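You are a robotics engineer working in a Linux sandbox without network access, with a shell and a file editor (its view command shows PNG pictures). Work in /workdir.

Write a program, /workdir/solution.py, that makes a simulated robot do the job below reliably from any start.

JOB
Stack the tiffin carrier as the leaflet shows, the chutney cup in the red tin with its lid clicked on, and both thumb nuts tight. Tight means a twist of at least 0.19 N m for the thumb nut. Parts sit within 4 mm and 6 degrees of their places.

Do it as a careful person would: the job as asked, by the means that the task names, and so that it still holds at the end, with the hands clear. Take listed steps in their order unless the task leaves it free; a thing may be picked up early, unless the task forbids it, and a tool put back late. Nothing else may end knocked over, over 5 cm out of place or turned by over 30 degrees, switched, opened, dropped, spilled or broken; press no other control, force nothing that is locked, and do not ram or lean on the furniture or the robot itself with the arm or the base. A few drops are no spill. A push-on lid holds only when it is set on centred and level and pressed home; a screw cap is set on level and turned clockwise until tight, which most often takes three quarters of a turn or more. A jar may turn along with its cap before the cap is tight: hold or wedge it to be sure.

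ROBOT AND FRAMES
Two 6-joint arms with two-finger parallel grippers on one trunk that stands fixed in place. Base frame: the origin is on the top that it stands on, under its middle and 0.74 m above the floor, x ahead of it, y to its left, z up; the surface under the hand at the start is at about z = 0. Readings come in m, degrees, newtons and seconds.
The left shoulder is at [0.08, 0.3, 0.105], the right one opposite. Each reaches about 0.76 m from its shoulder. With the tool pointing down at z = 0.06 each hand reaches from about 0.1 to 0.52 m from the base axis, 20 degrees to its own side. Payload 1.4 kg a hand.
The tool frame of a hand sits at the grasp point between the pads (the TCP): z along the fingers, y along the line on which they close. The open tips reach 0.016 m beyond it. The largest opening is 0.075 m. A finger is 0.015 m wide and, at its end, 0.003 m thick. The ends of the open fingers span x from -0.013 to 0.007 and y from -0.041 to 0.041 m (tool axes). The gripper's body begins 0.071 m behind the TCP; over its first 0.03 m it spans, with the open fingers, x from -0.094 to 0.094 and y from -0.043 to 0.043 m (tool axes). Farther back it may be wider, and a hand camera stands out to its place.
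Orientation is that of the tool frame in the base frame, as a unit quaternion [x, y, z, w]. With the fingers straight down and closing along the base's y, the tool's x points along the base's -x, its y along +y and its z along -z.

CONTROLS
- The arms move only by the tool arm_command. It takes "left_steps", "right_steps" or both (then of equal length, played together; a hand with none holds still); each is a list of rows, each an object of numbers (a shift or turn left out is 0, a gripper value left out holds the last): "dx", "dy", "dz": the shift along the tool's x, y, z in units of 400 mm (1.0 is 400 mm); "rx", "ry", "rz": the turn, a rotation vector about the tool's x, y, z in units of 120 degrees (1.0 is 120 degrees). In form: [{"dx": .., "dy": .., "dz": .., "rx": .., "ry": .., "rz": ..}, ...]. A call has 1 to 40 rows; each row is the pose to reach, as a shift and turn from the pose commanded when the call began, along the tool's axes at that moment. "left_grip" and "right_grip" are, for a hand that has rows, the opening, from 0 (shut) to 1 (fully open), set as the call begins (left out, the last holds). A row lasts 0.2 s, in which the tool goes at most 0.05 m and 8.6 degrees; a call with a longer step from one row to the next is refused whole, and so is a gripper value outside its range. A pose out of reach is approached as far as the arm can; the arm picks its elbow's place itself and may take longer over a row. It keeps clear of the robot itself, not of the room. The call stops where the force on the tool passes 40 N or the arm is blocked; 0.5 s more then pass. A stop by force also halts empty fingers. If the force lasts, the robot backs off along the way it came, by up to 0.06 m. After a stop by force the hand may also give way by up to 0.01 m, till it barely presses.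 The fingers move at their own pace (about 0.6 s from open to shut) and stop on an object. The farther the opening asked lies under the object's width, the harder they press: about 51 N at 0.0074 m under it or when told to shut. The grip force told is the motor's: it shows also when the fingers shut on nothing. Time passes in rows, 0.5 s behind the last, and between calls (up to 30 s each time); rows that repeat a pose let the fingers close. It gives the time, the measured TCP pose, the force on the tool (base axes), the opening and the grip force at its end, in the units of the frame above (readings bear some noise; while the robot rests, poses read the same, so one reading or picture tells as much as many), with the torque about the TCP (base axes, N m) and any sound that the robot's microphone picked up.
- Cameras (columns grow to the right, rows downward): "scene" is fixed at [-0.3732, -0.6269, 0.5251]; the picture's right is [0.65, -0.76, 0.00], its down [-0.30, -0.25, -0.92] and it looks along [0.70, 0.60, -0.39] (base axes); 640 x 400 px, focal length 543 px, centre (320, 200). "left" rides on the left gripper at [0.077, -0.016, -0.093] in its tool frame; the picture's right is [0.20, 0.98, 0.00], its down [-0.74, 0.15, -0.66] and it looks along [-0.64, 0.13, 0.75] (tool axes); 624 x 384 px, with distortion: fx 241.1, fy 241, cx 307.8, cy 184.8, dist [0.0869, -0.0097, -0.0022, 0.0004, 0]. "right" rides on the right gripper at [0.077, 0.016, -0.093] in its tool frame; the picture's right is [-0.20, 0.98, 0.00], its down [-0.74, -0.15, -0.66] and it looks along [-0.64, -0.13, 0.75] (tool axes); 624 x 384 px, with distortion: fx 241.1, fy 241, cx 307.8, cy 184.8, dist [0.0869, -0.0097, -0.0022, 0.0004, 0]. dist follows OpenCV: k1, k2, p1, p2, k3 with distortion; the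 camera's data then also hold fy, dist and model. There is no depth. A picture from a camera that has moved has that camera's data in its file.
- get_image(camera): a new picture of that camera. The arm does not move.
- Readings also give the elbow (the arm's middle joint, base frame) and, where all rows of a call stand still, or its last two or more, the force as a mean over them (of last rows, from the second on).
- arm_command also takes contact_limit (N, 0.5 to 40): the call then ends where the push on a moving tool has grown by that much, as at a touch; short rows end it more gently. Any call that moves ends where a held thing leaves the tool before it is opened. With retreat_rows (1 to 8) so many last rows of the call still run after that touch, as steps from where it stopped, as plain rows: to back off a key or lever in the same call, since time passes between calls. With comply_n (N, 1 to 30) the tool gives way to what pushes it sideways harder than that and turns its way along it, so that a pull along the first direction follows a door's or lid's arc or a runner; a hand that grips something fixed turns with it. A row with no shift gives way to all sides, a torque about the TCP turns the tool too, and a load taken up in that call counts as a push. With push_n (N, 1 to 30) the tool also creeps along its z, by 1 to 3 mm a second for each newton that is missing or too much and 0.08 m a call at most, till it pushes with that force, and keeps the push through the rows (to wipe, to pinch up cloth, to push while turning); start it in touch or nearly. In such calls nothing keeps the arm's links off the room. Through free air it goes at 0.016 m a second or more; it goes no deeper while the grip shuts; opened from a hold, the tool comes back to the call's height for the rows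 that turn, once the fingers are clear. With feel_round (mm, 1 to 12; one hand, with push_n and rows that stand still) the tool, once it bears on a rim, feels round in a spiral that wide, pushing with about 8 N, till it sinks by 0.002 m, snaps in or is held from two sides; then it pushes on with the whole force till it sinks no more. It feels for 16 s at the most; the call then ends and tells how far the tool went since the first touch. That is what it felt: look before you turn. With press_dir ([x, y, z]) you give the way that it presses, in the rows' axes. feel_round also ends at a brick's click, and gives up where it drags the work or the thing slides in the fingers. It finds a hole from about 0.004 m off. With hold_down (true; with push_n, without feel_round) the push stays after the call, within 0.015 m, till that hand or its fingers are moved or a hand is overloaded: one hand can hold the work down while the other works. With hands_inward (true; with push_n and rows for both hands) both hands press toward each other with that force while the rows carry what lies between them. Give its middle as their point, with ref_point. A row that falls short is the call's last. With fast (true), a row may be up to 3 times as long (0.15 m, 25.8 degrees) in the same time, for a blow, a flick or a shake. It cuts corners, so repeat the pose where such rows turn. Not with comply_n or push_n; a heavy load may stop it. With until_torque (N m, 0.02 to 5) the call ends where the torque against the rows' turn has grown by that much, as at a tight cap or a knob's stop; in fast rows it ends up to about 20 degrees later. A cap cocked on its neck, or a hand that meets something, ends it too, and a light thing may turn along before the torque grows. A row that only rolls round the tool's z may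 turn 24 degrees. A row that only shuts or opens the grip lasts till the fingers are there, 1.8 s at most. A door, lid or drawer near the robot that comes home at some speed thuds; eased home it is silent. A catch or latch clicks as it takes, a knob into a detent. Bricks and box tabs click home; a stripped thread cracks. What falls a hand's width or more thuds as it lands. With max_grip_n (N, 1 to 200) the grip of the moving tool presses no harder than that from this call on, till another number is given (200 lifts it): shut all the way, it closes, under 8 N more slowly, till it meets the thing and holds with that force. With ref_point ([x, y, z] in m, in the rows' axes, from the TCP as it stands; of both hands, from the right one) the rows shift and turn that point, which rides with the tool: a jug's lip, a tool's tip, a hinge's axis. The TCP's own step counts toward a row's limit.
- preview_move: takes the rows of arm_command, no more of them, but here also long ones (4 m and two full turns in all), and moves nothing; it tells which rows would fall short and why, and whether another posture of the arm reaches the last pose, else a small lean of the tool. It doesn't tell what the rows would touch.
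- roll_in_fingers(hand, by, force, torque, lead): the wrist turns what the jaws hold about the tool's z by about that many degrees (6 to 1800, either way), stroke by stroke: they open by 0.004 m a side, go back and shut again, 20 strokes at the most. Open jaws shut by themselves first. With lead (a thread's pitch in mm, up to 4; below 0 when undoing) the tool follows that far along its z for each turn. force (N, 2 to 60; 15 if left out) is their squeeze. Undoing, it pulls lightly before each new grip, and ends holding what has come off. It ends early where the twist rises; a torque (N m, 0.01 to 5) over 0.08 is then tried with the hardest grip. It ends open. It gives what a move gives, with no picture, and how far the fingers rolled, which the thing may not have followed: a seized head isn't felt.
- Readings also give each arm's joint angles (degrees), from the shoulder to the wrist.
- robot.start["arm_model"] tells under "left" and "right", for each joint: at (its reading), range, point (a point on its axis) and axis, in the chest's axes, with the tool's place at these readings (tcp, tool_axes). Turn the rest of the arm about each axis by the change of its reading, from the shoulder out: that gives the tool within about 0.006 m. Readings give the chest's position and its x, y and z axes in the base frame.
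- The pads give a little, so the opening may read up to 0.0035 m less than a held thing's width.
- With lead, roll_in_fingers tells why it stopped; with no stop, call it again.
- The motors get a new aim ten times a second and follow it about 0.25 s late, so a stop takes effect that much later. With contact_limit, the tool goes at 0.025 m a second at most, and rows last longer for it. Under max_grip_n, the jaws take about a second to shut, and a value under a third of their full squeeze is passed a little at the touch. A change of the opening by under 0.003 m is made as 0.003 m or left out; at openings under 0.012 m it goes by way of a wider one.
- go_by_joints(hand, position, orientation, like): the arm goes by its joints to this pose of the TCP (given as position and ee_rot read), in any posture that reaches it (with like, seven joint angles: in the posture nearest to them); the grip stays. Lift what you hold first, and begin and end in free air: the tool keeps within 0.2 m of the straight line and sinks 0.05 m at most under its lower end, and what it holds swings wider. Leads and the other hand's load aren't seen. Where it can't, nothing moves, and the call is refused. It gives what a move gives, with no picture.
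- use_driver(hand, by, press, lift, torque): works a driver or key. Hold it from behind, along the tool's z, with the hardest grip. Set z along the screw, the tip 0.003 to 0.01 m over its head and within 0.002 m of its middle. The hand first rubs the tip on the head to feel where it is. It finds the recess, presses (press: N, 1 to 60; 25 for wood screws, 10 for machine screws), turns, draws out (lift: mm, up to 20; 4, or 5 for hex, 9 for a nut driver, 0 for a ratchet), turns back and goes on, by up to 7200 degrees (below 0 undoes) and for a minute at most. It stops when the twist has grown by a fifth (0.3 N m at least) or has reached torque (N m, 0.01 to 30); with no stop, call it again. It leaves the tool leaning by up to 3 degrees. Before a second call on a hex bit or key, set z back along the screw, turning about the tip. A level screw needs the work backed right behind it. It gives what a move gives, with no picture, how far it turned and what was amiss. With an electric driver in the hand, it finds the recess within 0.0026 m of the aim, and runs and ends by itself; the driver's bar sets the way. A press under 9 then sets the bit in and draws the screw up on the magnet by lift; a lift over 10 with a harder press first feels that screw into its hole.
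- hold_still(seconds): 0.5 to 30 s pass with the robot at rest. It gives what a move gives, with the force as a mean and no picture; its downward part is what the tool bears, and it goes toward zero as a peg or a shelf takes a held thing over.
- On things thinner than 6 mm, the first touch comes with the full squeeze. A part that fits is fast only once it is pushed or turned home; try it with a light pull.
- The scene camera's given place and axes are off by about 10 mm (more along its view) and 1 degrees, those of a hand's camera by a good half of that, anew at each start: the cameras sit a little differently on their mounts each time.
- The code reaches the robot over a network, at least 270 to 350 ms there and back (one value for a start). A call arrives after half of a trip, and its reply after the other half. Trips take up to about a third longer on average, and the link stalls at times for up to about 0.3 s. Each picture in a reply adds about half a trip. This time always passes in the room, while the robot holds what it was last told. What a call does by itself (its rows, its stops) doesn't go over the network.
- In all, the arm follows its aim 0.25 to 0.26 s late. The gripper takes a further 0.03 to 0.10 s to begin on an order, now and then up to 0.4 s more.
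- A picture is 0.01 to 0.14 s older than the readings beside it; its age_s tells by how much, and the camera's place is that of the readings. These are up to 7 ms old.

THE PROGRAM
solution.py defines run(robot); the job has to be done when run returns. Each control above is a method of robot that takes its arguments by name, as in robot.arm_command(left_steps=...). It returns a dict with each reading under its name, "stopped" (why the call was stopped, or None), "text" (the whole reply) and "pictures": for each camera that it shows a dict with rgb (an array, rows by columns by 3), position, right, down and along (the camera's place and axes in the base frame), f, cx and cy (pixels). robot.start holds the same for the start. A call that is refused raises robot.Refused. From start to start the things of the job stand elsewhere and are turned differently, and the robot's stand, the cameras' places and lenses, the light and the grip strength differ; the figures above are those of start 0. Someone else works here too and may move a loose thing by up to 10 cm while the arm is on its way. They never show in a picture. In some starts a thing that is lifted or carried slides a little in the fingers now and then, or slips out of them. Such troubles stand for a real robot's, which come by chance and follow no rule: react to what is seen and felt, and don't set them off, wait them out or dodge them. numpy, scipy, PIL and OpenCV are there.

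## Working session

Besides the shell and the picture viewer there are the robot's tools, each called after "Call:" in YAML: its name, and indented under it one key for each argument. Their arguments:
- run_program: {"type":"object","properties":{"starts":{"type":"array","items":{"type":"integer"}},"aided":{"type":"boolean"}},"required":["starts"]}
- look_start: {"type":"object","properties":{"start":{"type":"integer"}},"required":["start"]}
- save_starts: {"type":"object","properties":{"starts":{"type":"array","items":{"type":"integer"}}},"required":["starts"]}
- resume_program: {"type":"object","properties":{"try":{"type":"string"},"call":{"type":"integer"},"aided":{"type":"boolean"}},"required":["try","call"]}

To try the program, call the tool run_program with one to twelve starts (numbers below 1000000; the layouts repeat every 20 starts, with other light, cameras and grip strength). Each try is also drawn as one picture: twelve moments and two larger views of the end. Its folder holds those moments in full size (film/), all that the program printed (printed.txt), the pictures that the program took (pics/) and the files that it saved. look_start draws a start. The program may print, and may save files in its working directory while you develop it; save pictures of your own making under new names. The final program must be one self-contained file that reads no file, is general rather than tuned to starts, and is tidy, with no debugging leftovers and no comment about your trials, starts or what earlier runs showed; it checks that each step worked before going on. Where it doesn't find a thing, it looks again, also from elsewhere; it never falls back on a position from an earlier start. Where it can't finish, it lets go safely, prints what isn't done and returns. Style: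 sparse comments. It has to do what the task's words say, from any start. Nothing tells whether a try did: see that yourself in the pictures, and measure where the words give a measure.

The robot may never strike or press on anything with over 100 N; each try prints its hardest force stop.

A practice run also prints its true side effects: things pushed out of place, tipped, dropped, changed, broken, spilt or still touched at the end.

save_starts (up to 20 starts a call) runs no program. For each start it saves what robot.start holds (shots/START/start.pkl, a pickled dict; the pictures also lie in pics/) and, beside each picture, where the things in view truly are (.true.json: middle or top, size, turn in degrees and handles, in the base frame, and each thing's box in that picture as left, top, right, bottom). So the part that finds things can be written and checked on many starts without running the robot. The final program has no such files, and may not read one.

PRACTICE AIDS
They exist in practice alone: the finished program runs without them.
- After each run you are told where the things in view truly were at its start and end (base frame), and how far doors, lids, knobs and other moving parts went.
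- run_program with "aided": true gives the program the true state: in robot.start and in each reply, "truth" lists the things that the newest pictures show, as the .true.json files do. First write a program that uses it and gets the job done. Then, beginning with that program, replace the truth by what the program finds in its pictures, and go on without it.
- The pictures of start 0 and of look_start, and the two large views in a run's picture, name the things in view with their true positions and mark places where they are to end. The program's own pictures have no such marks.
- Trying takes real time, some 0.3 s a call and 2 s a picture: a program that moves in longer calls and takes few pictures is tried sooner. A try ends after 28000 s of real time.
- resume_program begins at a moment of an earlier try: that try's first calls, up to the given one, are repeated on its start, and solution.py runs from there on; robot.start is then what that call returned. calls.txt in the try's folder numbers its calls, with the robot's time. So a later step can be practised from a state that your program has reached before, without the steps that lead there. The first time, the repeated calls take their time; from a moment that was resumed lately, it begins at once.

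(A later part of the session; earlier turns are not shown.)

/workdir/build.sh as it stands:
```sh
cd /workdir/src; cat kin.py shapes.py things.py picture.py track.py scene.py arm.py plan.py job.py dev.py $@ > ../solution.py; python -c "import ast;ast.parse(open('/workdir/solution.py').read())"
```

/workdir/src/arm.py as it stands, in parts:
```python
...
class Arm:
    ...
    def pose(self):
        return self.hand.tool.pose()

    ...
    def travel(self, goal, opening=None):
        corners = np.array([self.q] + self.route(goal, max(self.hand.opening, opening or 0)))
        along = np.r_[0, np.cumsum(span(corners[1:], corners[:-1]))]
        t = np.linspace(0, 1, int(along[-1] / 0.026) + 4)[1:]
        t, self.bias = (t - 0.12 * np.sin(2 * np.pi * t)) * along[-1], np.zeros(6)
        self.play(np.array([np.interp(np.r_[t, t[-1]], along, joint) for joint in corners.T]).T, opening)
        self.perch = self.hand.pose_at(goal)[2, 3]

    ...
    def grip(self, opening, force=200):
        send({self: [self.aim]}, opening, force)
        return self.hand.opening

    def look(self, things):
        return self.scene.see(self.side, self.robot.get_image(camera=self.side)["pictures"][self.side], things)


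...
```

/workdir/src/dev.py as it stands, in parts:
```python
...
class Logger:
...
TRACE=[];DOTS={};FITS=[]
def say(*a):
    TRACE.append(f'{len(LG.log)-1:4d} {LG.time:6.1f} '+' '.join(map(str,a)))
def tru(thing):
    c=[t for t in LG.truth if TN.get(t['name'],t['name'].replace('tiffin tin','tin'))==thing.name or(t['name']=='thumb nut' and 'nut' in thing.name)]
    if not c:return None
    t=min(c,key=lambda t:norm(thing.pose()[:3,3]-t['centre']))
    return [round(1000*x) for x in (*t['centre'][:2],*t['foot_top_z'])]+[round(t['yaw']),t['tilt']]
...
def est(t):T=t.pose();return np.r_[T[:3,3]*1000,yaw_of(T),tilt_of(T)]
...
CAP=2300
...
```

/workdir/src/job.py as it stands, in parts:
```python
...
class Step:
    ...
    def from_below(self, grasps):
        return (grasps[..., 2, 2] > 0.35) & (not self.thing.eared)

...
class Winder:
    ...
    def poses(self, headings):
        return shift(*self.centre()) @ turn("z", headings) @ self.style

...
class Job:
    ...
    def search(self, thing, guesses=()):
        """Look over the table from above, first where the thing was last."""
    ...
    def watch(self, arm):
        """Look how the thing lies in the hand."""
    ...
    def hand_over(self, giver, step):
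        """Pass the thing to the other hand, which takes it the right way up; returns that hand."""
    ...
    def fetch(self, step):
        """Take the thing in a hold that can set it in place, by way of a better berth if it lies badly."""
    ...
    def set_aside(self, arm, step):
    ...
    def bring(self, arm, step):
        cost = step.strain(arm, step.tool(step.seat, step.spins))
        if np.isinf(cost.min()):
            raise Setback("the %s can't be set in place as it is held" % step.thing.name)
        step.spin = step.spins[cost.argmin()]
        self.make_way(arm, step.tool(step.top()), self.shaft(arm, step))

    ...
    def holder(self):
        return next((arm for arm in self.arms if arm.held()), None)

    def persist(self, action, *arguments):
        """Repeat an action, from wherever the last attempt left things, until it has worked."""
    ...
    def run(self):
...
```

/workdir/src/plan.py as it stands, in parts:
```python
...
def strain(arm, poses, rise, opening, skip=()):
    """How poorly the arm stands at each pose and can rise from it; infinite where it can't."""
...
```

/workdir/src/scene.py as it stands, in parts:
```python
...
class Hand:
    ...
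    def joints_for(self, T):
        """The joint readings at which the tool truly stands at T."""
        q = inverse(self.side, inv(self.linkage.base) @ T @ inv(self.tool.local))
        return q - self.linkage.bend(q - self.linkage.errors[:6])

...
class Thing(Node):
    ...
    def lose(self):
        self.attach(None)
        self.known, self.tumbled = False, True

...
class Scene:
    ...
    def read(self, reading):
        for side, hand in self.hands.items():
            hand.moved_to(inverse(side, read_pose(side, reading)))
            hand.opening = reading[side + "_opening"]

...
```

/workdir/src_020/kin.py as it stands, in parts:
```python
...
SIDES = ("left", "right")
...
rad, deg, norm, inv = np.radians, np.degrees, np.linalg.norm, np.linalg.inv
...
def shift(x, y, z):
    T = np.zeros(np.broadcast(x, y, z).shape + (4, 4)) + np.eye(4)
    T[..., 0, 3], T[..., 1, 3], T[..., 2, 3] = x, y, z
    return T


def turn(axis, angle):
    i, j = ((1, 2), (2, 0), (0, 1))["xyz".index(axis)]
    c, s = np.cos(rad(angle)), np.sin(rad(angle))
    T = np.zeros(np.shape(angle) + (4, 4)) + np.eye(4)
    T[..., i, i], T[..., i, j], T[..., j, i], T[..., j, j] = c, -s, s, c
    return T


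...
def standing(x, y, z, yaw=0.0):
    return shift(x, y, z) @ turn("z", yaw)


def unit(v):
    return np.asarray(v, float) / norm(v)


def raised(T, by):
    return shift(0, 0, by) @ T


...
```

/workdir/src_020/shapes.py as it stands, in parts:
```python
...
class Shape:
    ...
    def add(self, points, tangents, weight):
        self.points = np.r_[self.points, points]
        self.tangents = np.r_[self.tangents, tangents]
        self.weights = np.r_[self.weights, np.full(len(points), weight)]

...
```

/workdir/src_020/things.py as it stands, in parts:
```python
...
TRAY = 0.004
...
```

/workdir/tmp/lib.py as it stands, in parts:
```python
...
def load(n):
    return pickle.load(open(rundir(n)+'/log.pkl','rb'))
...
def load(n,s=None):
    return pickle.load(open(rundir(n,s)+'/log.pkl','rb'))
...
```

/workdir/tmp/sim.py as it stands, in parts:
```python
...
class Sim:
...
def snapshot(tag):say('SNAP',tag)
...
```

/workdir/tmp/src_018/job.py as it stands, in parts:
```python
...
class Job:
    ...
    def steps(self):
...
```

```bash
cd /workdir; cat tmp/sim.py; cat src/x5.py; sed -n 288,300p src/job.py
```

```text
# own kinematic toy world with ray-cast pictures: closed-loop test of control flow. sim.py layout first_step last_step [event...]
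exec(open('tmp/lib.py').read());use('kin','shapes','things','picture','track','scene','arm','plan','job','dev')
LAY=pickle.load(open('tmp/layouts.pkl','rb'));PROBE=0;CAP=1e9
COL={'green':(60,150,70),'blue':(50,90,200),'yellow':(220,190,40),'red':(200,45,40),'orange':(235,130,30),'brass':(190,160,60),'steel':(170,172,175),None:(45,45,48)}
def cast(shape,o,d):
    t=np.full(len(d),np.inf);N=np.zeros((len(d),3))
    def put(tt,ok,n):
        ok=ok&(tt>.005)&(tt<t);t[ok]=tt[ok];N[ok]=n[ok] if n.ndim==2 else n
    with np.errstate(all='ignore'):
        for back,R,r,lo,hi in shape.tubes:
            p=apply(back,o);v=d@back[:3,:3].T
            for z in(lo,hi):
                tt=(z-p[2])/v[:,2];q=np.hypot(p[0]+tt*v[:,0],p[1]+tt*v[:,1]);put(tt,(q<R)&(q>=r),back[2,:3])
            a=(v[:,:2]**2).sum(1);b=v[:,:2]@p[:2]
            for rr,s in((R,-1),(r,1)):
                if rr:
                    tt=(-b+s*np.sqrt(b*b-a*(p[:2]@p[:2]-rr*rr)))/a;h=p+tt[:,None]*v;put(tt,(h[:,2]>lo)&(h[:,2]<hi),(h*(1,1,0)/rr)@back[:3,:3])
        for P in shape.hulls:
            rate=d@P[:,:3].T;tt=-(P[:,:3]@o+P[:,3])/rate;e=np.where(rate<0,tt,-np.inf);put(e.max(1),e.max(1)<np.where(rate>=0,tt,np.inf).min(1),P[e.argmax(1),:3])
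    return t,N
class Body:pass
class Sim:
    Refused=KeyError
    def __init__(s,l,seed=0):
        s.rng=rng=np.random.default_rng(seed);s.start=start=pickle.load(open(f'shots/{l}/start.pkl','rb'));s.r={k:v for k,v in start.items() if k!='pictures'};s.r.update(text='',stopped=None)
        s.aim={h:read_pose(h,start) for h in SIDES};s.t=0;s.sc=sc=Scene(start);s.steps=leaflet(sc);nuts=list(sc.nuts);s.rays={};s.events=[];s.held={};s.slip={};s.since=0;s.snapped=False
        for h,H in sc.hands.items():
            H.linkage.correct(rng.normal(size=11)*np.sqrt(np.diag(sc.tracker.cov)[H.linkage.slots])*.7);H.camera.correct(rng.normal(size=6)*spread_of(2,4,.3,.3))
            L=H.lens;u=np.dstack(np.meshgrid(np.arange(624.),np.arange(384.))).reshape(-1,1,2)
            x=cv2.undistortPoints(u,np.array([[L.focal[0],0,L.centre[0]],[0,L.focal[1],L.centre[1]],[0,0,1]]),np.array(L.dist))[:,0];x=np.c_[x,np.ones(len(x))];s.rays[h]=x/norm(x,axis=1,keepdims=True)
        for t in LAY[l]:
            t=LAY[l][t] if isinstance(t,(str,int)) else t
            n=TN.get(t['name'],t['name'].replace('tiffin tin','tin'));th=nuts.pop(0) if n=='thumb nut' else next((x for x in sc.things if x.name==n),None)
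            if th:th.local=standing(*t['centre'][:2],th.floor,t['yaw']);th.known=True
        for tube in[(.0109,0,.0,.0044)][:0]:pass
        for n in sc.nuts:n.shape.tubes[0]=(np.eye(4),NUT_RADIUS,.003,.0044,NUT_HEIGHT);n.shape.tubes[1]=(np.eye(4),.0078,.004,0,.0044)
        sc.cup.shape.tube(.021,0,0,.001);sc.frame.shape.tube(.055,0,0,.004)
        for e,g in zip(EARS,(-1,1)):sc.frame.shape.block((min(g*.059,g*.0777),-.0114,0),(max(g*.059,g*.0777),.0114,.004))
    def get_image(s,camera):
        sc=s.sc;H=sc.hands[camera];C=H.camera.pose();o=C[:3,3];d=s.rays[camera]@C[:3,:3].T
        with np.errstate(all='ignore'):t=np.where(d[:,2]<0,(.002-o[2])/d[:,2],9.)
        p=o+t[:,None]*d;rgb=np.outer(1+.04*np.sin(p[:,1]*300+3*np.sin(p[:,0]*25)),(120,105,90.))
        for shape,T,c,R in[(x.shape,x.pose(),(0,0,x.height/2),np.hypot(x.height/2,.08 if x.eared else x.radius)+.003) for x in sc.things]+[(hand_shape(h,s.r[h+'_opening']),G.tool.pose(),(-.03,0,-.1),.15) for h,G in sc.hands.items()]:
            v=apply(T,c)-o;k=np.flatnonzero(d@v>np.sqrt(v@v-R*R)) if v@v>R*R else np.arange(len(d))
            if not len(k):continue
            tt,N=cast(shape,apply(inv(T),o),d[k]@T[:3,:3]);ok=tt<t[k];N=N[ok]@T[:3,:3].T;N*=-np.sign((N*d[k[ok]]).sum(1))[:,None];k=k[ok];t[k]=tt[ok]
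            z=(o[2]+t[k]*d[k,2]-T[2,3])*(shape.colour is not None)
            rgb[k]=np.outer((.55+.4*N@unit((.3,.2,1)))*(.85+4*z.clip(0,.05)),COL[shape.colour])
        rgb=cv2.GaussianBlur(rgb.reshape(384,624,3),(0,0),.7)+s.rng.normal(size=(384,624,3))*2;s.t+=1
        Cn=read_pose(camera,s.r)@H.mount
        return dict(text='',truth=s.truth(),pictures={camera:dict(s.start['pictures'][camera],rgb=rgb.clip(0,255).astype(np.uint8),position=Cn[:3,3],right=Cn[:3,0],down=Cn[:3,1],along=Cn[:3,2])})
    def truth(s):return[dict(name='thumb nut' if 'nut' in x.name else x.name,centre=x.pose()[:3,3],foot_top_z=(x.pose()[2,3],0),yaw=yaw_of(x.pose()),tilt=round(tilt_of(x.pose()))) for x in s.sc.things]
    def go_by_joints(s,hand,**k):s.aim[hand]=read_pose(hand,s.r);return dict(s.r,time_s=s.t)
    def between(s,h,o):
        T=s.sc.hands[h].tool.pose();g=np.array([(x,y,z) for y in np.arange(-o/2,o/2,.0004) for x in(-.004,0,.004) for z in(.004,.009,.014)]).reshape(-1,3)
        for x in s.sc.things:
            if x is not s.sc.frame and len(g) and norm(x.pose()[:3,3]-T[:3,3])<.1:
                y=g[x.shape.distance(apply(inv(x.pose())@T,g))<=1e-4,1]
                if len(y):return x,(y.max()+y.min())/2,s.step(x).hold.width+.0005
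        return None,0,0
    def step(s,x):
        c=[t for t in s.steps if t.thing is x][0]
        if c.thread:c.x=ROD*np.sign((inv(s.sc.frame.pose())@x.pose())[0,3])
        return c
    def land(s,x):
        st=s.step(x);b,z=st.offsets()
        if b.max()<.008 and z.max()<st.mouth+.02 and(st.base.parent or st.base is s.sc.frame):x.reset(st.base,st.nearest_seat(),FLOOR)
        else:
            T=x.pose();rest=min(x.rests,key=lambda r:abs(tilt_of(r)-tilt_of(T)));yaw=yaw_of(T@inv(rest)) if tilt_of(rest)==0 else deg(np.arctan2(T[0,2],-T[1,2]))
            x.reset(None,standing(*T[:2,3],TRAY,yaw)@rest,FLOOR);say('SIM landed',x.name,est(x))
    def arm_command(s,**k):
        stopped=None;heard='';sc=s.sc
        for h in SIDES:
            if h+'_steps' not in k:continue
            H=sc.hands[h];rows=k[h+'_steps'];n=len(rows);assert 1<=n<=40;q=inverse(h,read_pose(h,s.r));A=s.aim[h];nut=0;Y=H.tool.pose()
            if h+'_grip' in k:
                o=k[h+'_grip']*.075;x=s.held.get(h);s.slip[h]=.05 if o or k['max_grip_n']<10 else .45
                if x and o>s.r[h+'_opening']:
                    del s.held[h]
                    if x.held() and x not in s.held.values():s.land(x)
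                elif not x and o<s.r[h+'_opening']:
                    x,y,w=s.between(h,s.r[h+'_opening'])
                    if x and w>o:
                        s.held[h]=x;s.since=0
                        if not(s.step(x).thread and x.parent is sc.frame):x.reset(H.tool,shift(0,-y,0)@inv(H.tool.pose())@x.pose(),FLOOR)
                        s.r[h+'_opening']=w
                if h not in s.held:s.r[h+'_opening']=o
                s.r[h+'_grip_force']=20*(h in s.held)
            for row in rows:
                v=np.array([row.get(c,0) for c in('dx','dy','dz','rx','ry','rz')]);T=A@twist(v*np.repeat([.4,rad(120)],3));a=inverse(h,T);assert np.isfinite(a).all()
                load=burden(h,q);lag=LAG+LAG_BY_LOAD*np.abs(load);a=a+SAG_BY_LOAD*load;q=np.clip(q,a-lag,a+lag);before=H.tool.pose();H.linkage.move_to(q);s.aim[h]=T;x=s.held.get(h)
                if x and x.parent is sc.frame:
                    x.local[2,3]=min(x.local[2,3],max(x.local[2,3]+yaw_of(H.tool.pose()@inv(before))/360*.001,.202-s.slip[h]/2160));nut=max(.202-x.local[2,3],0)*2160
                elif x and x.parent is H.tool:
                    st=s.step(x);b,z=st.offsets();low=st.seat if b.max()<.003 or(b.max()<.008 and z.mean()<st.mouth-.002) else st.mouth if b.max()<.008 else TRAY-st.base.pose()[2,3]
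                    if z.mean()<low and tilt_of(x.pose())<15:x.local=inv(H.tool.pose())@raised(x.pose(),low-z.mean())
                if not x and s.r[h+'_opening']==0 and sc.cap.parent and norm(apply(H.tool.pose(),FINGERTIP)-apply(sc.cap.pose(),(0,0,0)))<.008 and not s.snapped:heard='snap';s.snapped=True
                B=Arm.balls(ARMS[h],q,s.r[h+'_opening'],False);room=sc.room(B[None],[t for t in sc.things if t is x]).min()
                if room<-.004 and s.r[h+'_opening']:s.bumps=min(getattr(s,'bumps',0),room);say('SIM bump',h,round(room*1000))
            s.r[h+'_torque']=[0,0,nut-.11*np.sign(yaw_of(H.tool.pose()@inv(Y)))+s.rng.normal()*.025];T=forward(h,q);s.r[h+'_position']=T[:3,3];s.r[h+'_ee_rot']=Rotation.from_matrix(T[:3,:3]).as_quat();s.since+=h in s.held
            for e in s.events[:1]:
                if e(s,h):s.events.pop(0);stopped=getattr(s,'stop',None);s.stop=None
        s.t+=.2*n+.8
        return dict(s.r,time_s=s.t,stopped=stopped,heard=heard)
def drop(after,rest=0,dx=.03,dy=.03,yaw=40,z=TRAY,tilt=0):
    def e(s,h):
        x=s.held.get(h)
        if x and x.held() and s.since>=after:
            del s.held[h];s.r[h+'_opening']=0;s.r[h+'_grip_force']=20;s.stop='the held thing left the tool'
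            if rest is None:s.land(x)
            else:x.reset(None,standing(*(x.pose()[:2,3]+(dx,dy)),z,yaw)@turn('x',tilt)@x.rests[rest],FLOOR)
            say('SIM dropped',x.name,est(x));return True
    return e
def move(name,dx,dy,yaw=0,near=.16):
    def e(s,h):
        x=next(t for t in s.sc.things if t.name==name)
        if JOB.scene.homes and norm((s.sc.hands[h].tool.pose()-x.pose())[:2,3])<near:x.local=shift(dx,dy,0)@x.local@turn('z',yaw);say('SIM moved',name,est(x));return True
    return e
def snapshot(tag):say('SNAP',tag)
def scenario(l,first,last,events=(),seed=0,survey=True):
    global LG,JOB,ARMS
    TRACE.clear();FITS.clear();DOTS.clear();t0=time.time();S=Sim(l,seed);ARMS={h:Arm(S,S.sc,h) for h in SIDES};LG=Logger(S);JOB=job=Job(LG)
    for st,mine in list(zip(S.steps,job.steps))[:first]:
        st.thing.reset(st.base,shift(st.x,0,st.seat),FLOOR);mine.thing.reset(mine.base,shift(st.x,0,st.seat),spread_of(1,.7,.7,1));mine.thing.known=True;mine.thing.votes[0]=99
    if first:job.scene.frame.reset(None,S.sc.frame.pose(),spread_of(2,.3,.4,2));job.scene.frame.known=True;job.scene.frame.votes[0]=99
    try:
        if first:
            for t,m in zip(S.sc.things,job.scene.things):
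                if not m.known:m.reset(None,t.pose(),spread_of(2,1,.4,2));m.known=True;m.votes[0]=99
            for a in job.arms:a.play(line(a.q,a.rest,.03),WIDEST);job.look(a,job.scene.loose());a.grip(0);job.look(a,job.scene.loose())
            job.scene.fence()
        else:job.survey()
        S.events=list(events)
        for st in job.steps[first:last]:say('SNAP',st.thing.name);job.persist(job.put,st)
        if last>10:job.persist(job.fasten,job.steps[-2:])
        job.persist(job.withdraw)
    except Exception:print('  !',repr(sys.exception()),[f'{f.name}:{f.lineno}' for f in traceback.extract_tb(sys.exception().__traceback__)[1:]])
    import re
    notes=[re.sub(r'\[ +','[',re.sub(' +',' ',x.split(None,2)[2]))[:90] for x in TRACE if any(w in x for w in('setback','SIM','refound','relay')) and 'bump' not in x]
    print(f'L{l} {first}-{last} sim {S.t:.0f}s cpu {time.time()-t0:.0f}s bump {getattr(S,"bumps",0)*1000:.0f} nuts',[round(max(.202-n.local[2,3],0)*2160,2) for n in S.sc.nuts if n.parent],'placed',[int(S.step(st.thing).seated()) for st in S.steps[first:last]],*['\n     '+n for n in notes[:14]],flush=True)
    d=f'runs/999_start{seed}';os.makedirs(d,exist_ok=True);os.chdir(d);LG.save();os.chdir('/workdir')
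if __name__=='__main__':
    for a in sys.argv[1:]:eval('scenario('+a+')')

def drops(job,order,seed):
    rng=np.random.default_rng(seed);sc=job.scene;job.persist(job.survey)
    def take(st):
        sc.focus=[st.thing,sc.frame]
        if not st.thing.known:job.search(st.thing)
        arm=job.holder() or job.fetch(st)
        if st.thing.tumbled:
            job.bring(arm,st) if st.base is sc.frame else None
        return arm
    dead=set()
    for k in order:
        st=job.steps[k];t=st.thing
        if k in dead:continue
        snapshot('drop '+t.name)
        try:
            arm=job.persist(take,st);say('note HELD',t.name,est(t),tru(t))
            def go():
                F=sc.frame.pose()[:3,3];home=HOME.setdefault(k,t.pose()[:3,3].copy());way=unit((F-home)*(1,1,0))
                for _ in range(30):
                    p=home*(1,1,0)+way*rng.uniform(0,.02 if t.eared else .07)+(0,0,rng.uniform(.09,.15 if t.eared else .2))
                    T=shift(*p)@turn('z',rng.uniform(0,360))@turn('x',rng.uniform(0,15 if t.eared else 60))@turn('z',rng.uniform(0,360))@inv(t.local)
                    if np.isfinite(strain(arm,T[None],0.01,.05,[t]))[0]:break
                else:T=raised(arm.pose(),.01)
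                if norm((arm.other.pose()-T)[:2,3])<.25:arm.other.travel(arm.other.rest)
                arm.travel(arm.joints_for(T))
            job.persist(go);say('note DROP',t.name,est(t));t.lose();arm.grip(st.hold.gape+.01);LG.hold_still(seconds=1.5)
        except Unfinished as e:
            say('note FAILED',t.name,e,est(t),tru(t));dead.add(k)
            if job.holder():a=job.holder();t.lose();a.grip(.07)
            t.known=False
    for k in set(order)-dead:
        with suppress(Unfinished):job.persist(job.search,job.steps[k].thing)
HOME={}
def main(robot):
    global JOB,PROBE
    JOB=Job(robot);f=next(t for t in robot.start['truth'] if t['name']=='tiffin frame')['centre']
    def at(x,y):return abs(f[0]*1000-x)+abs(f[1]*1000-y)<6
    if at(286,-25):drops(JOB,[8]*7+[9]*9,1)
    elif at(312,12):drops(JOB,[7,7,7,5,5,5,4,4,4,6,6,0,0,0,8,8,8,8],2)
    else:PROBE=.6;JOB.run()
        return seen

    def inspect(self, arm, step):
        """Look with both hands; returns whether they see the carrier."""
        seen = self.watch(arm) + self.look(arm.other)
        debug("inspect", arm, step)
        return any(thing is not step.thing for thing in seen)

    def assist(self, arm, step, known):
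        """Post the other hand to watch a thing go in."""
        poised, tool = step.place(step.mouth + 0.005), step.tool(step.mouth + 0.005)
        marks, blinds = apply(poised, step.marks()), [(step.thing.shape, poised)]
        if known is None:
```

```bash
cd /workdir; export OMP_NUM_THREADS=1; (timeout 560 python tmp/sim.py "3,8,9,[drop(2,3,0.0,0.0)],1" "5,5,6,[drop(2,1,0,0)],2" > tmp/o1.txt 2>&1 &); timeout 560 python tmp/sim.py "7,4,5,[drop(2,2,0,0)],3" "11,9,10,[drop(2,3,0,0)],4" > tmp/o2.txt 2>&1; sleep 5; cat tmp/o1.txt tmp/o2.txt
```

```text
L3 8-9 sim 197s cpu 38s bump 0 nuts [0] placed [1] 
     SIM dropped first thumb nut [309.9 74.1 18.3 40. 180. ] 
     setback it slipped out of the fingers 
     refound first thumb nut [310. 73.8 18. -0. 179.4] [310, 74, 18, 0, 40, 180]
L5 5-6 sim 197s cpu 32s bump 0 nuts [] placed [1] 
     SIM dropped cup lid [342.4 142.3 14. 40. 180. ] 
     setback it slipped out of the fingers 
     refound cup lid [341.9 141.7 13.3 -0. 179.2] [342, 142, 14, 0, 40, 180]
L7 4-5 sim 157s cpu 24s bump 0 nuts [] placed [1] 
     SIM dropped chutney cup [442.3 29.9 28. 40. 180. ] 
     setback it slipped out of the fingers 
     refound chutney cup [443. 29.4 4.7 0. 0.1] [442, 30, 28, 0, 40, 180]
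L11 9-10 sim 208s cpu 53s bump 0 nuts [0, 0] placed [1] 
     setback no free way for the right arm 
     SIM dropped second thumb nut [212. 111.8 18.3 40. 180. ] 
     setback it slipped out of the fingers 
     setback no free way for the right arm 
     refound second thumb nut [213.2 111.9 19.1 -0. 179.8] [212, 112, 18, 0, 40, 180]
```

```bash
cd /workdir; for s in 1 3 4; do echo == $s; grep -v "play\|miss\|cand\|vantage" runs/999_start$s/trace.txt | cut -c1-190 | head -44; done
```

```text
== 1
   8   13.6 SNAP first thumb nut
   8   13.6 choose first thumb nut [np.float64(1.27), np.float64(1.46)]
  14   32.6 grasp left first thumb nut off [-0.  -0.1  0.   0.   0.  -0. ] lean 35 open 41.4 [309.9  74.4   4.  -93.    0. ] [310, 74, 4, 0, -93, 0]
  15   33.6 SIM dropped first thumb nut [309.9  74.1  18.3  40.  180. ]
  16   36.4 short the held thing left the tool
  17   36.4 setback it slipped out of the fingers
  28   64.0 note orient 180 [0.0, -0.0, -1.0] [(22, 0.72, 1.0), (31, 0.86, 1.0), (31, 0.86, 1.0)]
  28   64.0 note orient 0 [0.0, 0.0, 1.0] [(29, 0.91, 1.0), (25, 0.86, 1.0), (25, 0.86, 1.0)]
  28   64.0 note orient 0 [0.0, -0.0, 1.0] [(29, 0.91, 1.0), (25, 0.86, 1.0), (25, 0.86, 1.0)]
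  28   64.0 note flip first thumb nut 0.72 0.0 0.0 0.0
  28   64.0 note flip first thumb nut 0.86 0.0 0.0 0.0
  28   64.0 note flip first thumb nut 0.86 0.0 0.0 0.0
  28   64.0 refound first thumb nut [310.   73.8  18.   -0.  179.4] [310, 74, 18, 0, 40, 180]
  28   64.0 choose first thumb nut [np.float64(5.1), np.float64(5.32)]
  31   75.2 note flip first thumb nut 0.78 0.0 0.0 0.0
  33   80.8 note flip first thumb nut 0.86 0.0 0.0 0.0
  34   84.0 grasp left first thumb nut off [-0.3 -0.1  0.1  0.   0.   0. ] lean 160 open 41.4 [310.   73.9  17.8  -0.  179.4] [310, 74, 18, 0, 40, 180]
  37   87.8 note flip first thumb nut 0.9 0.0 0.0 0.0
  37   87.8 lifted left first thumb nut off [-0.2  0.1  0.1  0.3  0.2 -0.1] lean 160 open 25.9 [309.8  73.6 104.6  -0.  179.9] [310, 74, 105, 0, 40, 180]
  37   87.8 note meeting [ 0.2 -0.1  0.2] 90 35
  40   98.4 note flip first thumb nut 0.8 0.0 0.0 0.0
  42  105.0 note flip first thumb nut 0.87 0.0 0.0 0.0
  43  105.0 note flip first thumb nut 0.79 0.0 0.0 0.0
  45  111.6 note flip first thumb nut 0.84 0.0 0.0 0.0
  46  111.6 note flip first thumb nut 0.78 0.0 0.0 0.0
  47  116.0 grasp right first thumb nut off [0.  0.  0.1 0.  0.  0. ] lean 35 open 41.4 [241.6 -65.6 255.6  23.9  85.1] [241, -67, 256, 0, 15, 85]
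  51  120.6 note flip first thumb nut 0.78 0.06 0.0 0.0
  51  120.6 lifted right first thumb nut off [-0.   0.2  0.1  0.2  0.  -0.1] lean 35 open 25.9 [241.1 -65.9 255.9  23.   85.3] [240, -68, 256, 0, 15, 85]
  55  137.0 note flip first thumb nut 0.84 0.06 0.0 0.0
  56  137.0 note flip first thumb nut 0.89 0.0 0.0 0.0
  56  137.0 inspect first thumb nut rel [  1.    1.2 224.8  -1.    0.7   0.1] sd [0.4 0.5 0.4 0.8 0.9 0.5] keys [  1.6 224.8] | est [ 349.2  -26.4  224.8 -160.     1.2] [350, -27, 225, 0, 15
  59  143.4 note flip first thumb nut 0.83 0.06 0.0 0.0
  60  143.4 note flip first thumb nut 0.89 0.0 0.0 0.0
  60  143.4 inspect first thumb nut rel [ -0.3  -0.2 218.8  -0.3   0.3   0. ] sd [0.3 0.4 0.3 0.7 0.7 0.5] keys [  0.4 218.8] | est [ 349.8  -24.7  218.9 -160.1    0.5] [350, -25, 219, 0, 15
  62  147.0 note flip first thumb nut 0.83 0.06 0.0 0.0
  63  147.0 note flip first thumb nut 0.89 0.0 0.0 0.0
  63  147.0 inspect first thumb nut rel [ -0.3  -0.3 218.8  -0.4   0.4   0. ] sd [0.3 0.4 0.3 0.6 0.6 0.5] keys [  0.4 218.8] | est [ 349.8  -24.7  218.9 -160.1    0.6] [350, -25, 219, 0, 15
  65  152.0 note flip first thumb nut 0.83 0.07 0.0 0.0
  66  152.0 note flip first thumb nut 0.89 0.0 0.0 0.0
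  66  152.0 inspect first thumb nut rel [ -0.4  -0.4 208.8  -0.5   0.6   0. ] sd [0.5 0.5 0.3 0.9 1.  1.1] keys [  0.6 208.8] | est [ 349.8  -24.5  208.9 -160.1    0.9] [350, -25, 209, 0, 15
  68  164.0 note first stroke 75.0
  72  171.4 note flip first thumb nut 0.88 0.03 0.0 0.0
  74  173.8 inspect first thumb nut rel [ -0.4  -0.1 208.6   0.6   0.1 -75. ] sd [1.4 1.4 1.  1.3 1.3 0. ] keys [  0.4 208.6] | est [350.2 -24.8 208.7 124.7   0.6] [350, -25, 209, 0, 84, 0] 
  76  180.8 note flip first thumb nut 0.8 0.0 0.0 0.0
== 3
   8   13.6 SNAP chutney cup
   8   13.6 choose chutney cup [np.float64(1.23), np.float64(0.55)]
  14   33.4 grasp right chutney cup off [ 0.4  0.1 -0.3 -0.   0.  -0.1] lean 30 open 60.0 [442.2  29.9   3.9 -26.    0.1] [442, 30, 4, 0, -26, 0]
  15   34.4 SIM dropped chutney cup [442.3  29.9  28.   40.  180. ]
  16   37.0 short the held thing left the tool
  17   37.0 setback it slipped out of the fingers
  26   62.8 note orient 0 [0.0, 0.0, 1.0] [(11, 0.8, 1.0), (24, 0.79, 1.0), (41, 0.87, 1.0)]
  26   62.8 note orient 179 [0.01, 0.01, -1.0] [(9, 0.81, 1.0), (16, 0.83, 1.0), (36, 0.91, 1.0)]
  26   62.8 note orient 180 [0.0, -0.0, -1.0] [(8, 0.79, 1.0), (10, 0.78, 1.0), (35, 0.91, 1.0)]
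  26   62.8 refound chutney cup [443.   29.4   4.7   0.    0.1] [442, 30, 28, 0, 40, 180]
  26   62.8 choose chutney cup [np.float64(1.09), np.float64(0.55)]
  34   89.8 grasp right chutney cup off [ 0.1 -0.1 -0.1  0.   0.   0. ] lean 30 open 60.0 [442.8  30.    4.6   0.    0.2] [442, 30, 28, 0, 40, 180]
  37   93.4 lifted right chutney cup off [ 0.1  0.2  0.1  0.1  0.  -0.1] lean 30 open 44.5 [443.   30.   81.9   0.    0.4] [443, 30, 105, 0, 40, 180]
  41  101.4 inspect chutney cup rel [-0.1 -0.1 95.5  0.1 -0.3 -0.6] sd [1.5 0.7 0.9 0.7 0.7 0.6] keys [ 0.2 95.5] | est [ 325.  -129.   226.4   58.3    0.2] [325, -129, 251, 0, 98, 180] | ba
  45  109.4 inspect chutney cup rel [ 0.  -0.2 20.6 -0.1 -0.4 -0. ] sd [1.3 0.4 0.6 0.6 0.5 0.5] keys [ 0.2 20.6] | est [ 325.4 -128.8  151.6   58.9    0.3] [325, -129, 175, 0, 99, 180] | ba
  48  113.0 inspect chutney cup rel [-0.1 -0.2 20.7 -0.1 -0.4 -0.1] sd [1.1 0.3 0.6 0.5 0.4 0.5] keys [ 0.2 20.7] | est [ 325.4 -128.9  151.8   58.8    0.3] [325, -129, 175, 0, 99, 180] | ba
  51  118.2 inspect chutney cup rel [-0.2 -0.2  6.1 -0.1 -0.4 -0.1] sd [1.5 0.6 0.7 1.4 1.7 1.1] keys [0.3 6.1] | est [ 325.4 -128.9  137.1   58.8    0.3] [325, -129, 161, 0, 99, 180] | base
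  54  121.6 inspect chutney cup rel [-0.   0.   6.   0.1  0.  -0. ] sd [1.8 0.6 0.8 1.5 2.1 1.5] keys [0. 6.] | est [ 325.3 -128.7  137.    58.9    0.2] [325, -128, 161, 0, 99, 180] | base [
  59  129.8 inspect chutney cup rel [-0.4  0.   9.3 -0.2 -0.7 -0. ] sd [1.5 0.5 1.  1.  0.7 0. ] keys [0.4 9.3] | est [ 325.1 -129.1  140.3   58.9    0.6] [325, -129, 140, 0, 99, 0] | base [
  62  140.2 inspect chutney cup rel [ 0.2 -0.2  8.9 -0.4 -0.4 -0. ] sd [0.4 0.3 0.3 0.7 0.6 0. ] keys [0.2 8.9] | est [ 325.5 -128.9  140.    58.7    0.5] [325, -129, 140, 0, 99, 0] | base [
== 4
   8   13.6 SNAP second thumb nut
   8   13.6 choose second thumb nut [np.float64(4.1), np.float64(1.93)]
   9   16.2 setback no free way for the right arm
   9   16.2 choose second thumb nut [np.float64(4.1), np.float64(1.93)]
  15   36.2 grasp right second thumb nut off [ 0.   0.1 -0.  -0.   0.   0. ] lean 30 open 41.4 [ 212.4  111.6    4.2 -176.     0. ] [212, 112, 4, 0, -176, 0]
  16   37.2 SIM dropped second thumb nut [212.  111.8  18.3  40.  180. ]
  17   40.0 short the held thing left the tool
  18   40.0 setback it slipped out of the fingers
  18   40.0 setback no free way for the right arm
  27   71.4 note orient 180 [0.0, -0.0, -1.0] [(9, 0.62, 1.0), (27, 0.86, 1.0), (33, 0.79, 1.0)]
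  27   71.4 note orient 0 [0.0, 0.0, 1.0] [(15, 0.9, 1.0), (24, 0.85, 1.0), (32, 0.87, 1.0)]
  27   71.4 note orient 3 [0.01, -0.05, 1.0] [(15, 0.9, 1.0), (24, 0.85, 1.0), (32, 0.87, 1.0)]
  27   71.4 note flip second thumb nut 0.62 0.0 0.0 0.0
  27   71.4 note flip second thumb nut 0.86 0.0 0.0 0.0
  27   71.4 note flip second thumb nut 0.79 0.0 0.0 0.0
  27   71.4 refound second thumb nut [213.2 111.9  19.1  -0.  179.8] [212, 112, 18, 0, 40, 180]
  27   71.4 choose second thumb nut [np.float64(4.87), np.float64(6.59)]
  30   84.2 note flip second thumb nut 0.76 0.0 0.0 0.0
  32   89.8 note flip second thumb nut 0.85 0.0 0.0 0.0
  33   93.2 grasp left second thumb nut off [-0.2 -0.1  0.   0.   0.   0.1] lean 160 open 41.4 [213.3 111.8  18.6  -0.  179.8] [212, 112, 18, 0, 40, 180]
  36   97.0 note flip second thumb nut 0.86 0.0 0.0 0.0
  36   97.0 lifted left second thumb nut off [-0.2 -0.1 -0.  -0.  -0.1  0.1] lean 160 open 25.9 [213.4 111.4 105.5  -0.  179.9] [212, 112, 105, 0, 40, 180]
  36   97.0 note meeting [0.3 0.1 0.3] 105 40
  39  108.0 note flip second thumb nut 0.83 0.0 0.0 0.0
  42  117.2 note flip second thumb nut 0.78 0.03 0.0 0.0
  43  117.2 note flip second thumb nut 0.83 0.0 0.0 0.0
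  45  123.2 note flip second thumb nut 0.78 0.06 0.0 0.0
  46  123.2 note flip second thumb nut 0.83 0.0 0.0 0.0
  47  127.4 grasp right second thumb nut off [ 0.  0. -0.  0.  0.  0.] lean 40 open 41.4 [289.7  79.6 275.   95.3  90.8] [288, 80, 275, 0, -130, 90]
  51  132.0 note flip second thumb nut 0.69 0.36 -0.06 -0.06
  51  132.0 lifted right second thumb nut off [ 0.1  0.4  0.1  0.  -0.1 -0. ] lean 40 open 25.9 [289.7  79.4 274.7  97.6  90.9] [288, 80, 275, 0, -130, 90]
  54  145.0 note flip second thumb nut 0.79 0.29 -0.04 -0.1
  55  145.0 note flip second thumb nut 0.84 0.04 -0.04 -0.14
  55  145.0 inspect second thumb nut rel [  0.1  -0.3 225.    0.7  -0.7  -0.1] sd [0.5 0.6 0.4 0.8 0.9 0.5] keys [  0.3 225. ] | est [ 287.6 -161.4  225.2  -15.7    0.9] [287, -161, 225, 0, 
  58  151.4 note flip second thumb nut 0.78 0.29 -0.04 -0.18
  59  151.4 note flip second thumb nut 0.84 0.06 -0.06 -0.24
  59  151.4 inspect second thumb nut rel [  0.3   0.3 218.6   0.4  -0.2   0.1] sd [0.4 0.5 0.3 0.7 0.8 0.5] keys [  0.4 218.6] | est [ 287.8 -160.9  218.9  -15.6    0.3] [287, -160, 218, 0, 
  62  162.8 note flip second thumb nut 0.79 0.29 -0.04 -0.28
  63  162.8 note flip second thumb nut 0.88 0.0 0.0 -0.28
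  63  162.8 inspect second thumb nut rel [  0.3   0.4 218.6   0.4  -0.2   0.1] sd [0.4 0.4 0.3 0.6 0.7 0.5] keys [  0.5 218.6] | est [ 287.9 -160.7  218.9  -15.7    0.2] [287, -160, 218, 0, 
  65  167.6 note flip second thumb nut 0.73 0.41 -0.05 -0.32
  66  167.6 note flip second thumb nut 0.87 0.0 0.0 -0.32
  66  167.6 inspect second thumb nut rel [  0.6   1.  209.    0.4  -0.2   0.2] sd [0.6 0.7 0.4 1.  1.2 1.1] keys [  1.2 209. ] | est [ 288.2 -160.2  209.3  -15.7    0.2] [287, -160, 209, 0, 
  66  167.6 note first stroke 70.0
```

```bash
cd /workdir; cat > src/x6.py <<'EOF'

def drops(job,order,seed):
    global meeting
    rng=np.random.default_rng(seed);sc=job.scene;job.persist(job.survey);real=meeting
    def flip_meeting(giver,hold,cost):return real(giver,hold,np.where((hold.poses[...,2,2]>0.6)&(hold.awkward<45)&(hold.poses[...,0,2]!=9),(hold.awkward/50)**2+np.minimum(LOW,5),np.inf))
    def take(st):
        sc.focus=[st.thing,sc.frame]
        if not st.thing.known:job.search(st.thing)
        arm=job.holder() or job.fetch(st)
        if st.from_below(inv(st.thing.local)):arm=job.hand_over(arm,st)
        if st.thing.tumbled and st.base is sc.frame:job.bring(arm,st);job.watch(arm);job.look(arm.other)
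        return arm
    dead=set()
    for k,how in order:
        st=job.steps[k];t=st.thing
        if k in dead:continue
        snapshot(how+' '+t.name)
        try:
            HOME.setdefault(k,t.pose()[:3,3].copy())
            arm=job.persist(take,st);say('note HELD',t.name,est(t),tru(t))
            def flip():
                global meeting,LOW
                a=job.holder()
                if a is None:a=take(st)
                rests=t.rests
                if not st.from_below(inv(t.local)):
                    spot=standing(*HOME[k][:2],TRAY,0)@rests[-1]
                    c=strain(a.other,spot@st.hold.poses,0.06,st.hold.loose,[t]);LOW=np.broadcast_to(c.min(0),c.shape)
                    meeting=flip_meeting
                    try:a=job.hand_over(a,st)
                    finally:meeting=real
                t.rests=rests[-1:]
                try:job.set_aside(a,st)
                finally:t.rests=rests
                say('note DROP flipped',t.name,est(t),tru(t));t.lose()
            def go():
                F=sc.frame.pose()[:3,3];home=HOME[k];way=unit((F-home)*(1,1,0))
                for _ in range(30):
                    p=home*(1,1,0)+way*rng.uniform(0,.07)+(0,0,rng.uniform(.09,.2))
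                    T=shift(*p)@turn('z',rng.uniform(0,360))@turn('x',rng.uniform(0,60))@turn('z',rng.uniform(0,360))@inv(t.local)
                    if np.isfinite(strain(arm,T[None],0.01,.05,[t]))[0]:break
                else:T=raised(arm.pose(),.01)
                if norm((arm.other.pose()-T)[:2,3])<.25:arm.other.travel(arm.other.rest)
                arm.travel(arm.joints_for(T))
                say('note DROP',t.name,est(t));t.lose();arm.grip(st.hold.gape+.01);LG.hold_still(seconds=1.5)
            job.persist(flip if how=='flip' else go)
        except Unfinished as e:
            say('note FAILED',t.name,e,est(t),tru(t));dead.add(k)
            if job.holder():a=job.holder();t.lose();a.grip(.07)
            t.known=False
HOME={}
ORDER=[(8,'flip'),(8,'drop'),(5,'flip'),(5,'drop'),(8,'drop'),(5,'drop'),(9,'drop'),(9,'drop'),(8,'drop'),(9,'drop'),(4,'flip'),(4,'drop'),(8,'drop'),(9,'drop'),(4,'drop'),(8,'drop'),(9,'drop')]
def main(robot):
    global JOB,CAP
    JOB=Job(robot);f=next(t for t in robot.start['truth'] if t['name']=='tiffin frame')['centre']
    def at(x,y):return abs(f[0]*1000-x)+abs(f[1]*1000-y)<6
    if at(286,-25):CAP=1750;drops(JOB,ORDER,1)
    else:JOB.run()
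EOF
cat > tmp/simx.py <<'EOF'
exec(open('tmp/sim.py').read().split("if __name__")[0]);exec(open('src/x6.py').read())
S=Sim(5,1);ARMS={h:Arm(S,S.sc,h) for h in SIDES};S.hold_still=lambda seconds:dict(S.r,time_s=S.t);LG=Logger(S);JOB=job=Job(LG)
try:drops(job,[(8,'flip'),(8,'drop'),(5,'flip'),(5,'drop')],1)
except Exception:traceback.print_exc()
print('\n'.join(x[:170] for x in TRACE if any(w in x for w in('setback','SIM','refound','HELD','DROP','FAILED','SNAP','meeting'))))
EOF
export OMP_NUM_THREADS=1; (timeout 570 python tmp/simx.py > tmp/o1.txt 2>&1 &); timeout 570 python tmp/sim.py "13,0,11,[],3" > tmp/o2.txt 2>&1; cat tmp/o1.txt tmp/o2.txt; ls runs | tail -42 | tr '\n' ' '
```

```text
  33   96.4 SNAP flip first thumb nut
  42  119.2 note HELD first thumb nut [213.  136.9  89.8  -0.    0.7] [213, 135, 90, 0, -90, 0]
  42  119.2 note meeting [ 0.3 -0.   0.2] 55 150
  63  188.2 SIM landed second thumb nut [210.4 138.5  18.3  33.5 180. ]
  66  191.6 note DROP flipped first thumb nut [210.4 140.3  18.5 -30.  179.6] [210, 138, 18, 0, 33, 180]
  66  191.6 SNAP drop first thumb nut
  75  227.2 refound first thumb nut [210.1 139.8  18.7   0.  179.7] [210, 138, 18, 0, 33, 180]
  84  252.0 note meeting [0.3 0.2 0.2] 83 45
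 103  299.0 note HELD first thumb nut [ 221.2  -10.4  225.3 -146.1    0.6] [222, -12, 225, 0, -179, 1]
 105  312.8 note DROP first thumb nut [227.7 104.5 196.1 179.1  57. ]
 105  312.8 SIM landed second thumb nut [228.1 103.    9.2  51.9  42. ]
 107  313.8 SNAP flip cup lid
 117  343.2 note HELD cup lid [342.3 143.1  94.2   0.    0.3] [343, 142, 94, 0, -73, 0]
 117  343.2 note meeting [ 0.4 -0.   0.2] 94 150
 138  406.0 SIM landed cup lid [ 340.2  138.7   14.  -141.6  180. ]
 141  409.4 note DROP flipped cup lid [339.8 140.3  13.8  90.  179.9] [340, 139, 14, 0, -142, 180]
 141  409.4 SNAP drop cup lid
 149  439.0 refound cup lid [339.9 139.4  13.8  -0.  178.6] [340, 139, 14, 0, -142, 180]
 158  461.8 note meeting [ 0.3 -0.   0.2] 91 50
 173  501.4 note HELD cup lid [ 288.4  -11.6  188.9 -156.7   86.5] [289, -13, 189, 0, 20, 86]
 176  521.0 note DROP cup lid [ 327.6   99.8  137.9 -111.    38. ]
 176  521.0 SIM landed cup lid [328.2  98.5   4.   21.5   0. ]
L13 0-11 sim 1567s cpu 304s bump 0 nuts [np.float64(0.37), np.float64(0.34)] placed [1, 1, 1, 1, 1, 1, 1, 1, 1, 1] 
     setback the cup's lid doesn't click 
     setback the cup's lid doesn't click
005_start19 005_start3 005_start4 005_start5 005_start7 005_start9 006_start2 007_start2 008_start2 011_start3 011_start5 012_start3 012_start5 013_start0 013_start3 013_start5 013_start7 014_start1 014_start3 014_start5 014_start7 015_start5 016_start5 017_start5 018_start5 019_start0 019_start1 019_start12 019_start3 020_start0 020_start3 020_start5 020_start6 999_start0 999_start1 999_start2 999_start3 999_start4 999_start5 999_start6 999_start7 999_start8 
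```

```bash
cd /workdir; grep -v "play\|miss\|cand\|vantage" runs/999_start3/trace.txt | grep -A32 "SNAP cup lid" | cut -c1-150; grep -n "CAP_" src/things.py
```

```text
 220  514.0 SNAP cup lid
 220  514.0 choose cup lid [np.float64(2.12), np.float64(4.61)]
 225  529.8 grasp left cup lid off [ 0.  -0.2  0.   0.   0.  -0. ] lean 30 open 66.4 [336.1 185.6   3.6  -0.    0. ] [335, 185, 4, 0, -90, 0]
 228  533.6 lifted left cup lid off [ 0.1 -0.   0.2  0.  -0.1 -0. ] lean 30 open 50.9 [335.8 185.8  94.4  -0.    0.1] [335, 185, 94, 0, -90, 0]
 233  554.4 inspect cup lid rel [-0.2 -0.3 85.3 -0.   0.  -0. ] sd [0.6 0.6 0.4 0.6 0.7 0.4] keys [ 0.4 85.3] | est [354.5  15.7 225.2  43.4   0.3] [3
 237  562.0 inspect cup lid rel [ 0.   0.2 29.4  0.   0.1 -0. ] sd [0.3 0.4 0.3 0.6 0.7 0.4] keys [ 0.2 29.4] | est [354.6  16.3 169.2  43.4   0.3] [3
 240  565.6 inspect cup lid rel [ 0.1  0.2 29.4  0.   0.2 -0. ] sd [0.3 0.4 0.3 0.5 0.6 0.4] keys [ 0.2 29.4] | est [354.6  16.3 169.2  43.3   0.3] [3
 243  570.6 inspect cup lid rel [-0.   0.3 17.9 -0.1  0.1 -0. ] sd [0.4 0.5 0.4 0.7 0.8 1.1] keys [ 0.3 17.9] | est [354.5  16.4 157.8  43.3   0.4] [3
 246  574.2 inspect cup lid rel [ 0.   0.1 17.9 -0.1 -0.  -0. ] sd [0.4 0.5 0.4 0.7 0.8 1.5] keys [ 0.1 17.9] | est [354.7  16.3 157.8  43.4   0.6] [3
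 251  582.0 inspect cup lid rel [ 0.1  0.  18.1  0.1  0.3 -0. ] sd [0.3 0.4 0.4 0.8 0.9 0. ] keys [ 0.1 18.1] | est [354.8  16.2 157.9  43.4   0.2] [3
 258  601.4 pressed 30 
 266  620.0 pressed 42 
 274  639.0 pressed 58 
 278  644.2 inspect cup lid rel [ 0.   0.  18.1  0.   0.1 -0. ] sd [0.3 0.4 0.4 0.8 0.8 0. ] keys [ 0.  18.1] | est [354.8  16.2 158.   43.4   0.3] [3
 278  644.2 setback the cup's lid doesn't click
 278  644.2 choose cup lid [np.float64(1.29), np.float64(1.3)]
 283  656.6 grasp left cup lid off [-0.  -0.4 -0.2  0.   0.   0. ] lean 30 open 66.4 [355.   16.2 157.9  43.4   0.3] [354, 16, 158, 0, -47, 0]
 286  660.0 lifted left cup lid off [ 0.1 -0.1 -0.6 -0.2 -0.2  0.2] lean 30 open 50.9 [354.7  15.8 225.2  43.4   0. ] [354, 16, 225, 0, -47, 0]
 290  666.8 inspect cup lid rel [ 0.1  0.5 85.7  0.   0.1  0. ] sd [0.5 0.5 0.3 0.5 0.5 0.4] keys [ 0.5 85.7] | est [354.1  16.6 225.6  43.5   0.4] [3
 294  674.4 inspect cup lid rel [ 0.1  0.  29.3 -0.1  0.1 -0. ] sd [0.3 0.3 0.3 0.4 0.5 0.4] keys [ 0.1 29.3] | est [354.8  16.3 169.2  43.4   0.5] [3
 297  680.4 inspect cup lid rel [ 0.1  0.1 29.3 -0.1  0.1 -0. ] sd [0.3 0.3 0.3 0.4 0.5 0.4] keys [ 0.1 29.3] | est [354.8  16.3 169.2  43.5   0.5] [3
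 300  685.4 inspect cup lid rel [-0.   0.5 18.  -0.1  0.   0. ] sd [0.4 0.5 0.3 0.6 0.7 1.1] keys [ 0.5 18. ] | est [354.6  16.5 157.8  43.5   0.6] [3
 303  689.0 inspect cup lid rel [ 0.1  0.1 18.  -0.  -0.   0. ] sd [0.4 0.5 0.3 0.7 0.7 1.5] keys [ 0.1 18. ] | est [354.9  16.3 157.8  43.4   0.6] [3
 308  696.8 inspect cup lid rel [ 0.2  0.1 18.1  0.2  0.2  0. ] sd [0.3 0.4 0.4 0.8 0.9 0. ] keys [ 0.2 18.1] | est [355.   16.4 158.   43.5   0.3] [3
 315  716.2 pressed 30 
 323  735.0 pressed 42 
 331  754.0 pressed 58 
 335  759.0 inspect cup lid rel [ 0.1  0.1 18.1  0.1  0.2  0. ] sd [0.3 0.4 0.4 0.7 0.8 0. ] keys [ 0.1 18.1] | est [354.9  16.3 158.   43.5   0.3] [3
 335  759.0 setback the cup's lid doesn't click
 335  759.0 choose cup lid [np.float64(2.29), np.float64(1.3)]
 341  784.2 grasp right cup lid off [ 0.1  0.  -0.2  0.  -0.  -0. ] lean 30 open 66.4 [355.   16.4 157.9  43.4   0.4] [354, 16, 158, 0, -47, 0]
 344  787.6 lifted right cup lid off [ 0.3  0.  -0.6  0.1 -0.2 -0.1] lean 30 open 50.9 [355.2  16.5 225.1  43.4   0.2] [354, 16, 225, 0, -47, 0]
 348  796.0 inspect cup lid rel [-0.2  0.  85.6  0.   0.1  0. ] sd [0.6 0.5 0.3 0.6 0.5 0.4] keys [ 0.2 85.6] | est [354.2  16.3 225.5  43.4   0.4] [3
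10:CAP_RADIUS, CAP_HEIGHT = 0.0252, 0.010
106:    shape.tube(CAP_RADIUS, 0.0222, 0, CAP_HEIGHT)
107:    shape.tube(0.023, 0, 0.0065, CAP_HEIGHT, flank=0)
108:    shape.ring(CAP_RADIUS, CAP_HEIGHT)
109:    shape.ring(CAP_RADIUS, 0)
112:    shape.colour, shape.spots = "orange", circles((0.008, CAP_HEIGHT), (0.02, CAP_HEIGHT))
113:    shape.low_spots = circles((0.008, 0.0065), (0.024, 0), (CAP_RADIUS, CAP_HEIGHT / 2))
```

Call:
save_starts:
  starts: [25]

```text
shots/25: start.pkl, pics/000_scene.true.json, pics/000_right.true.json, pics/000_left.true.json
```

```bash
cd /workdir; sh build.sh x6.py; python - <<'EOF'
import json,glob
for f in sorted(glob.glob('shots/25/pics/*scene*true.json')):
    d=json.load(open(f));d=d if isinstance(d,list) else d.get('things',d)
    print([(t['name'],t.get('centre')) for t in d if 'frame' in t['name']])
EOF
python -m pyflakes solution.py 2>/dev/null | head
```

```text
[('tiffin frame', [0.286, -0.025, 0.106])]
```

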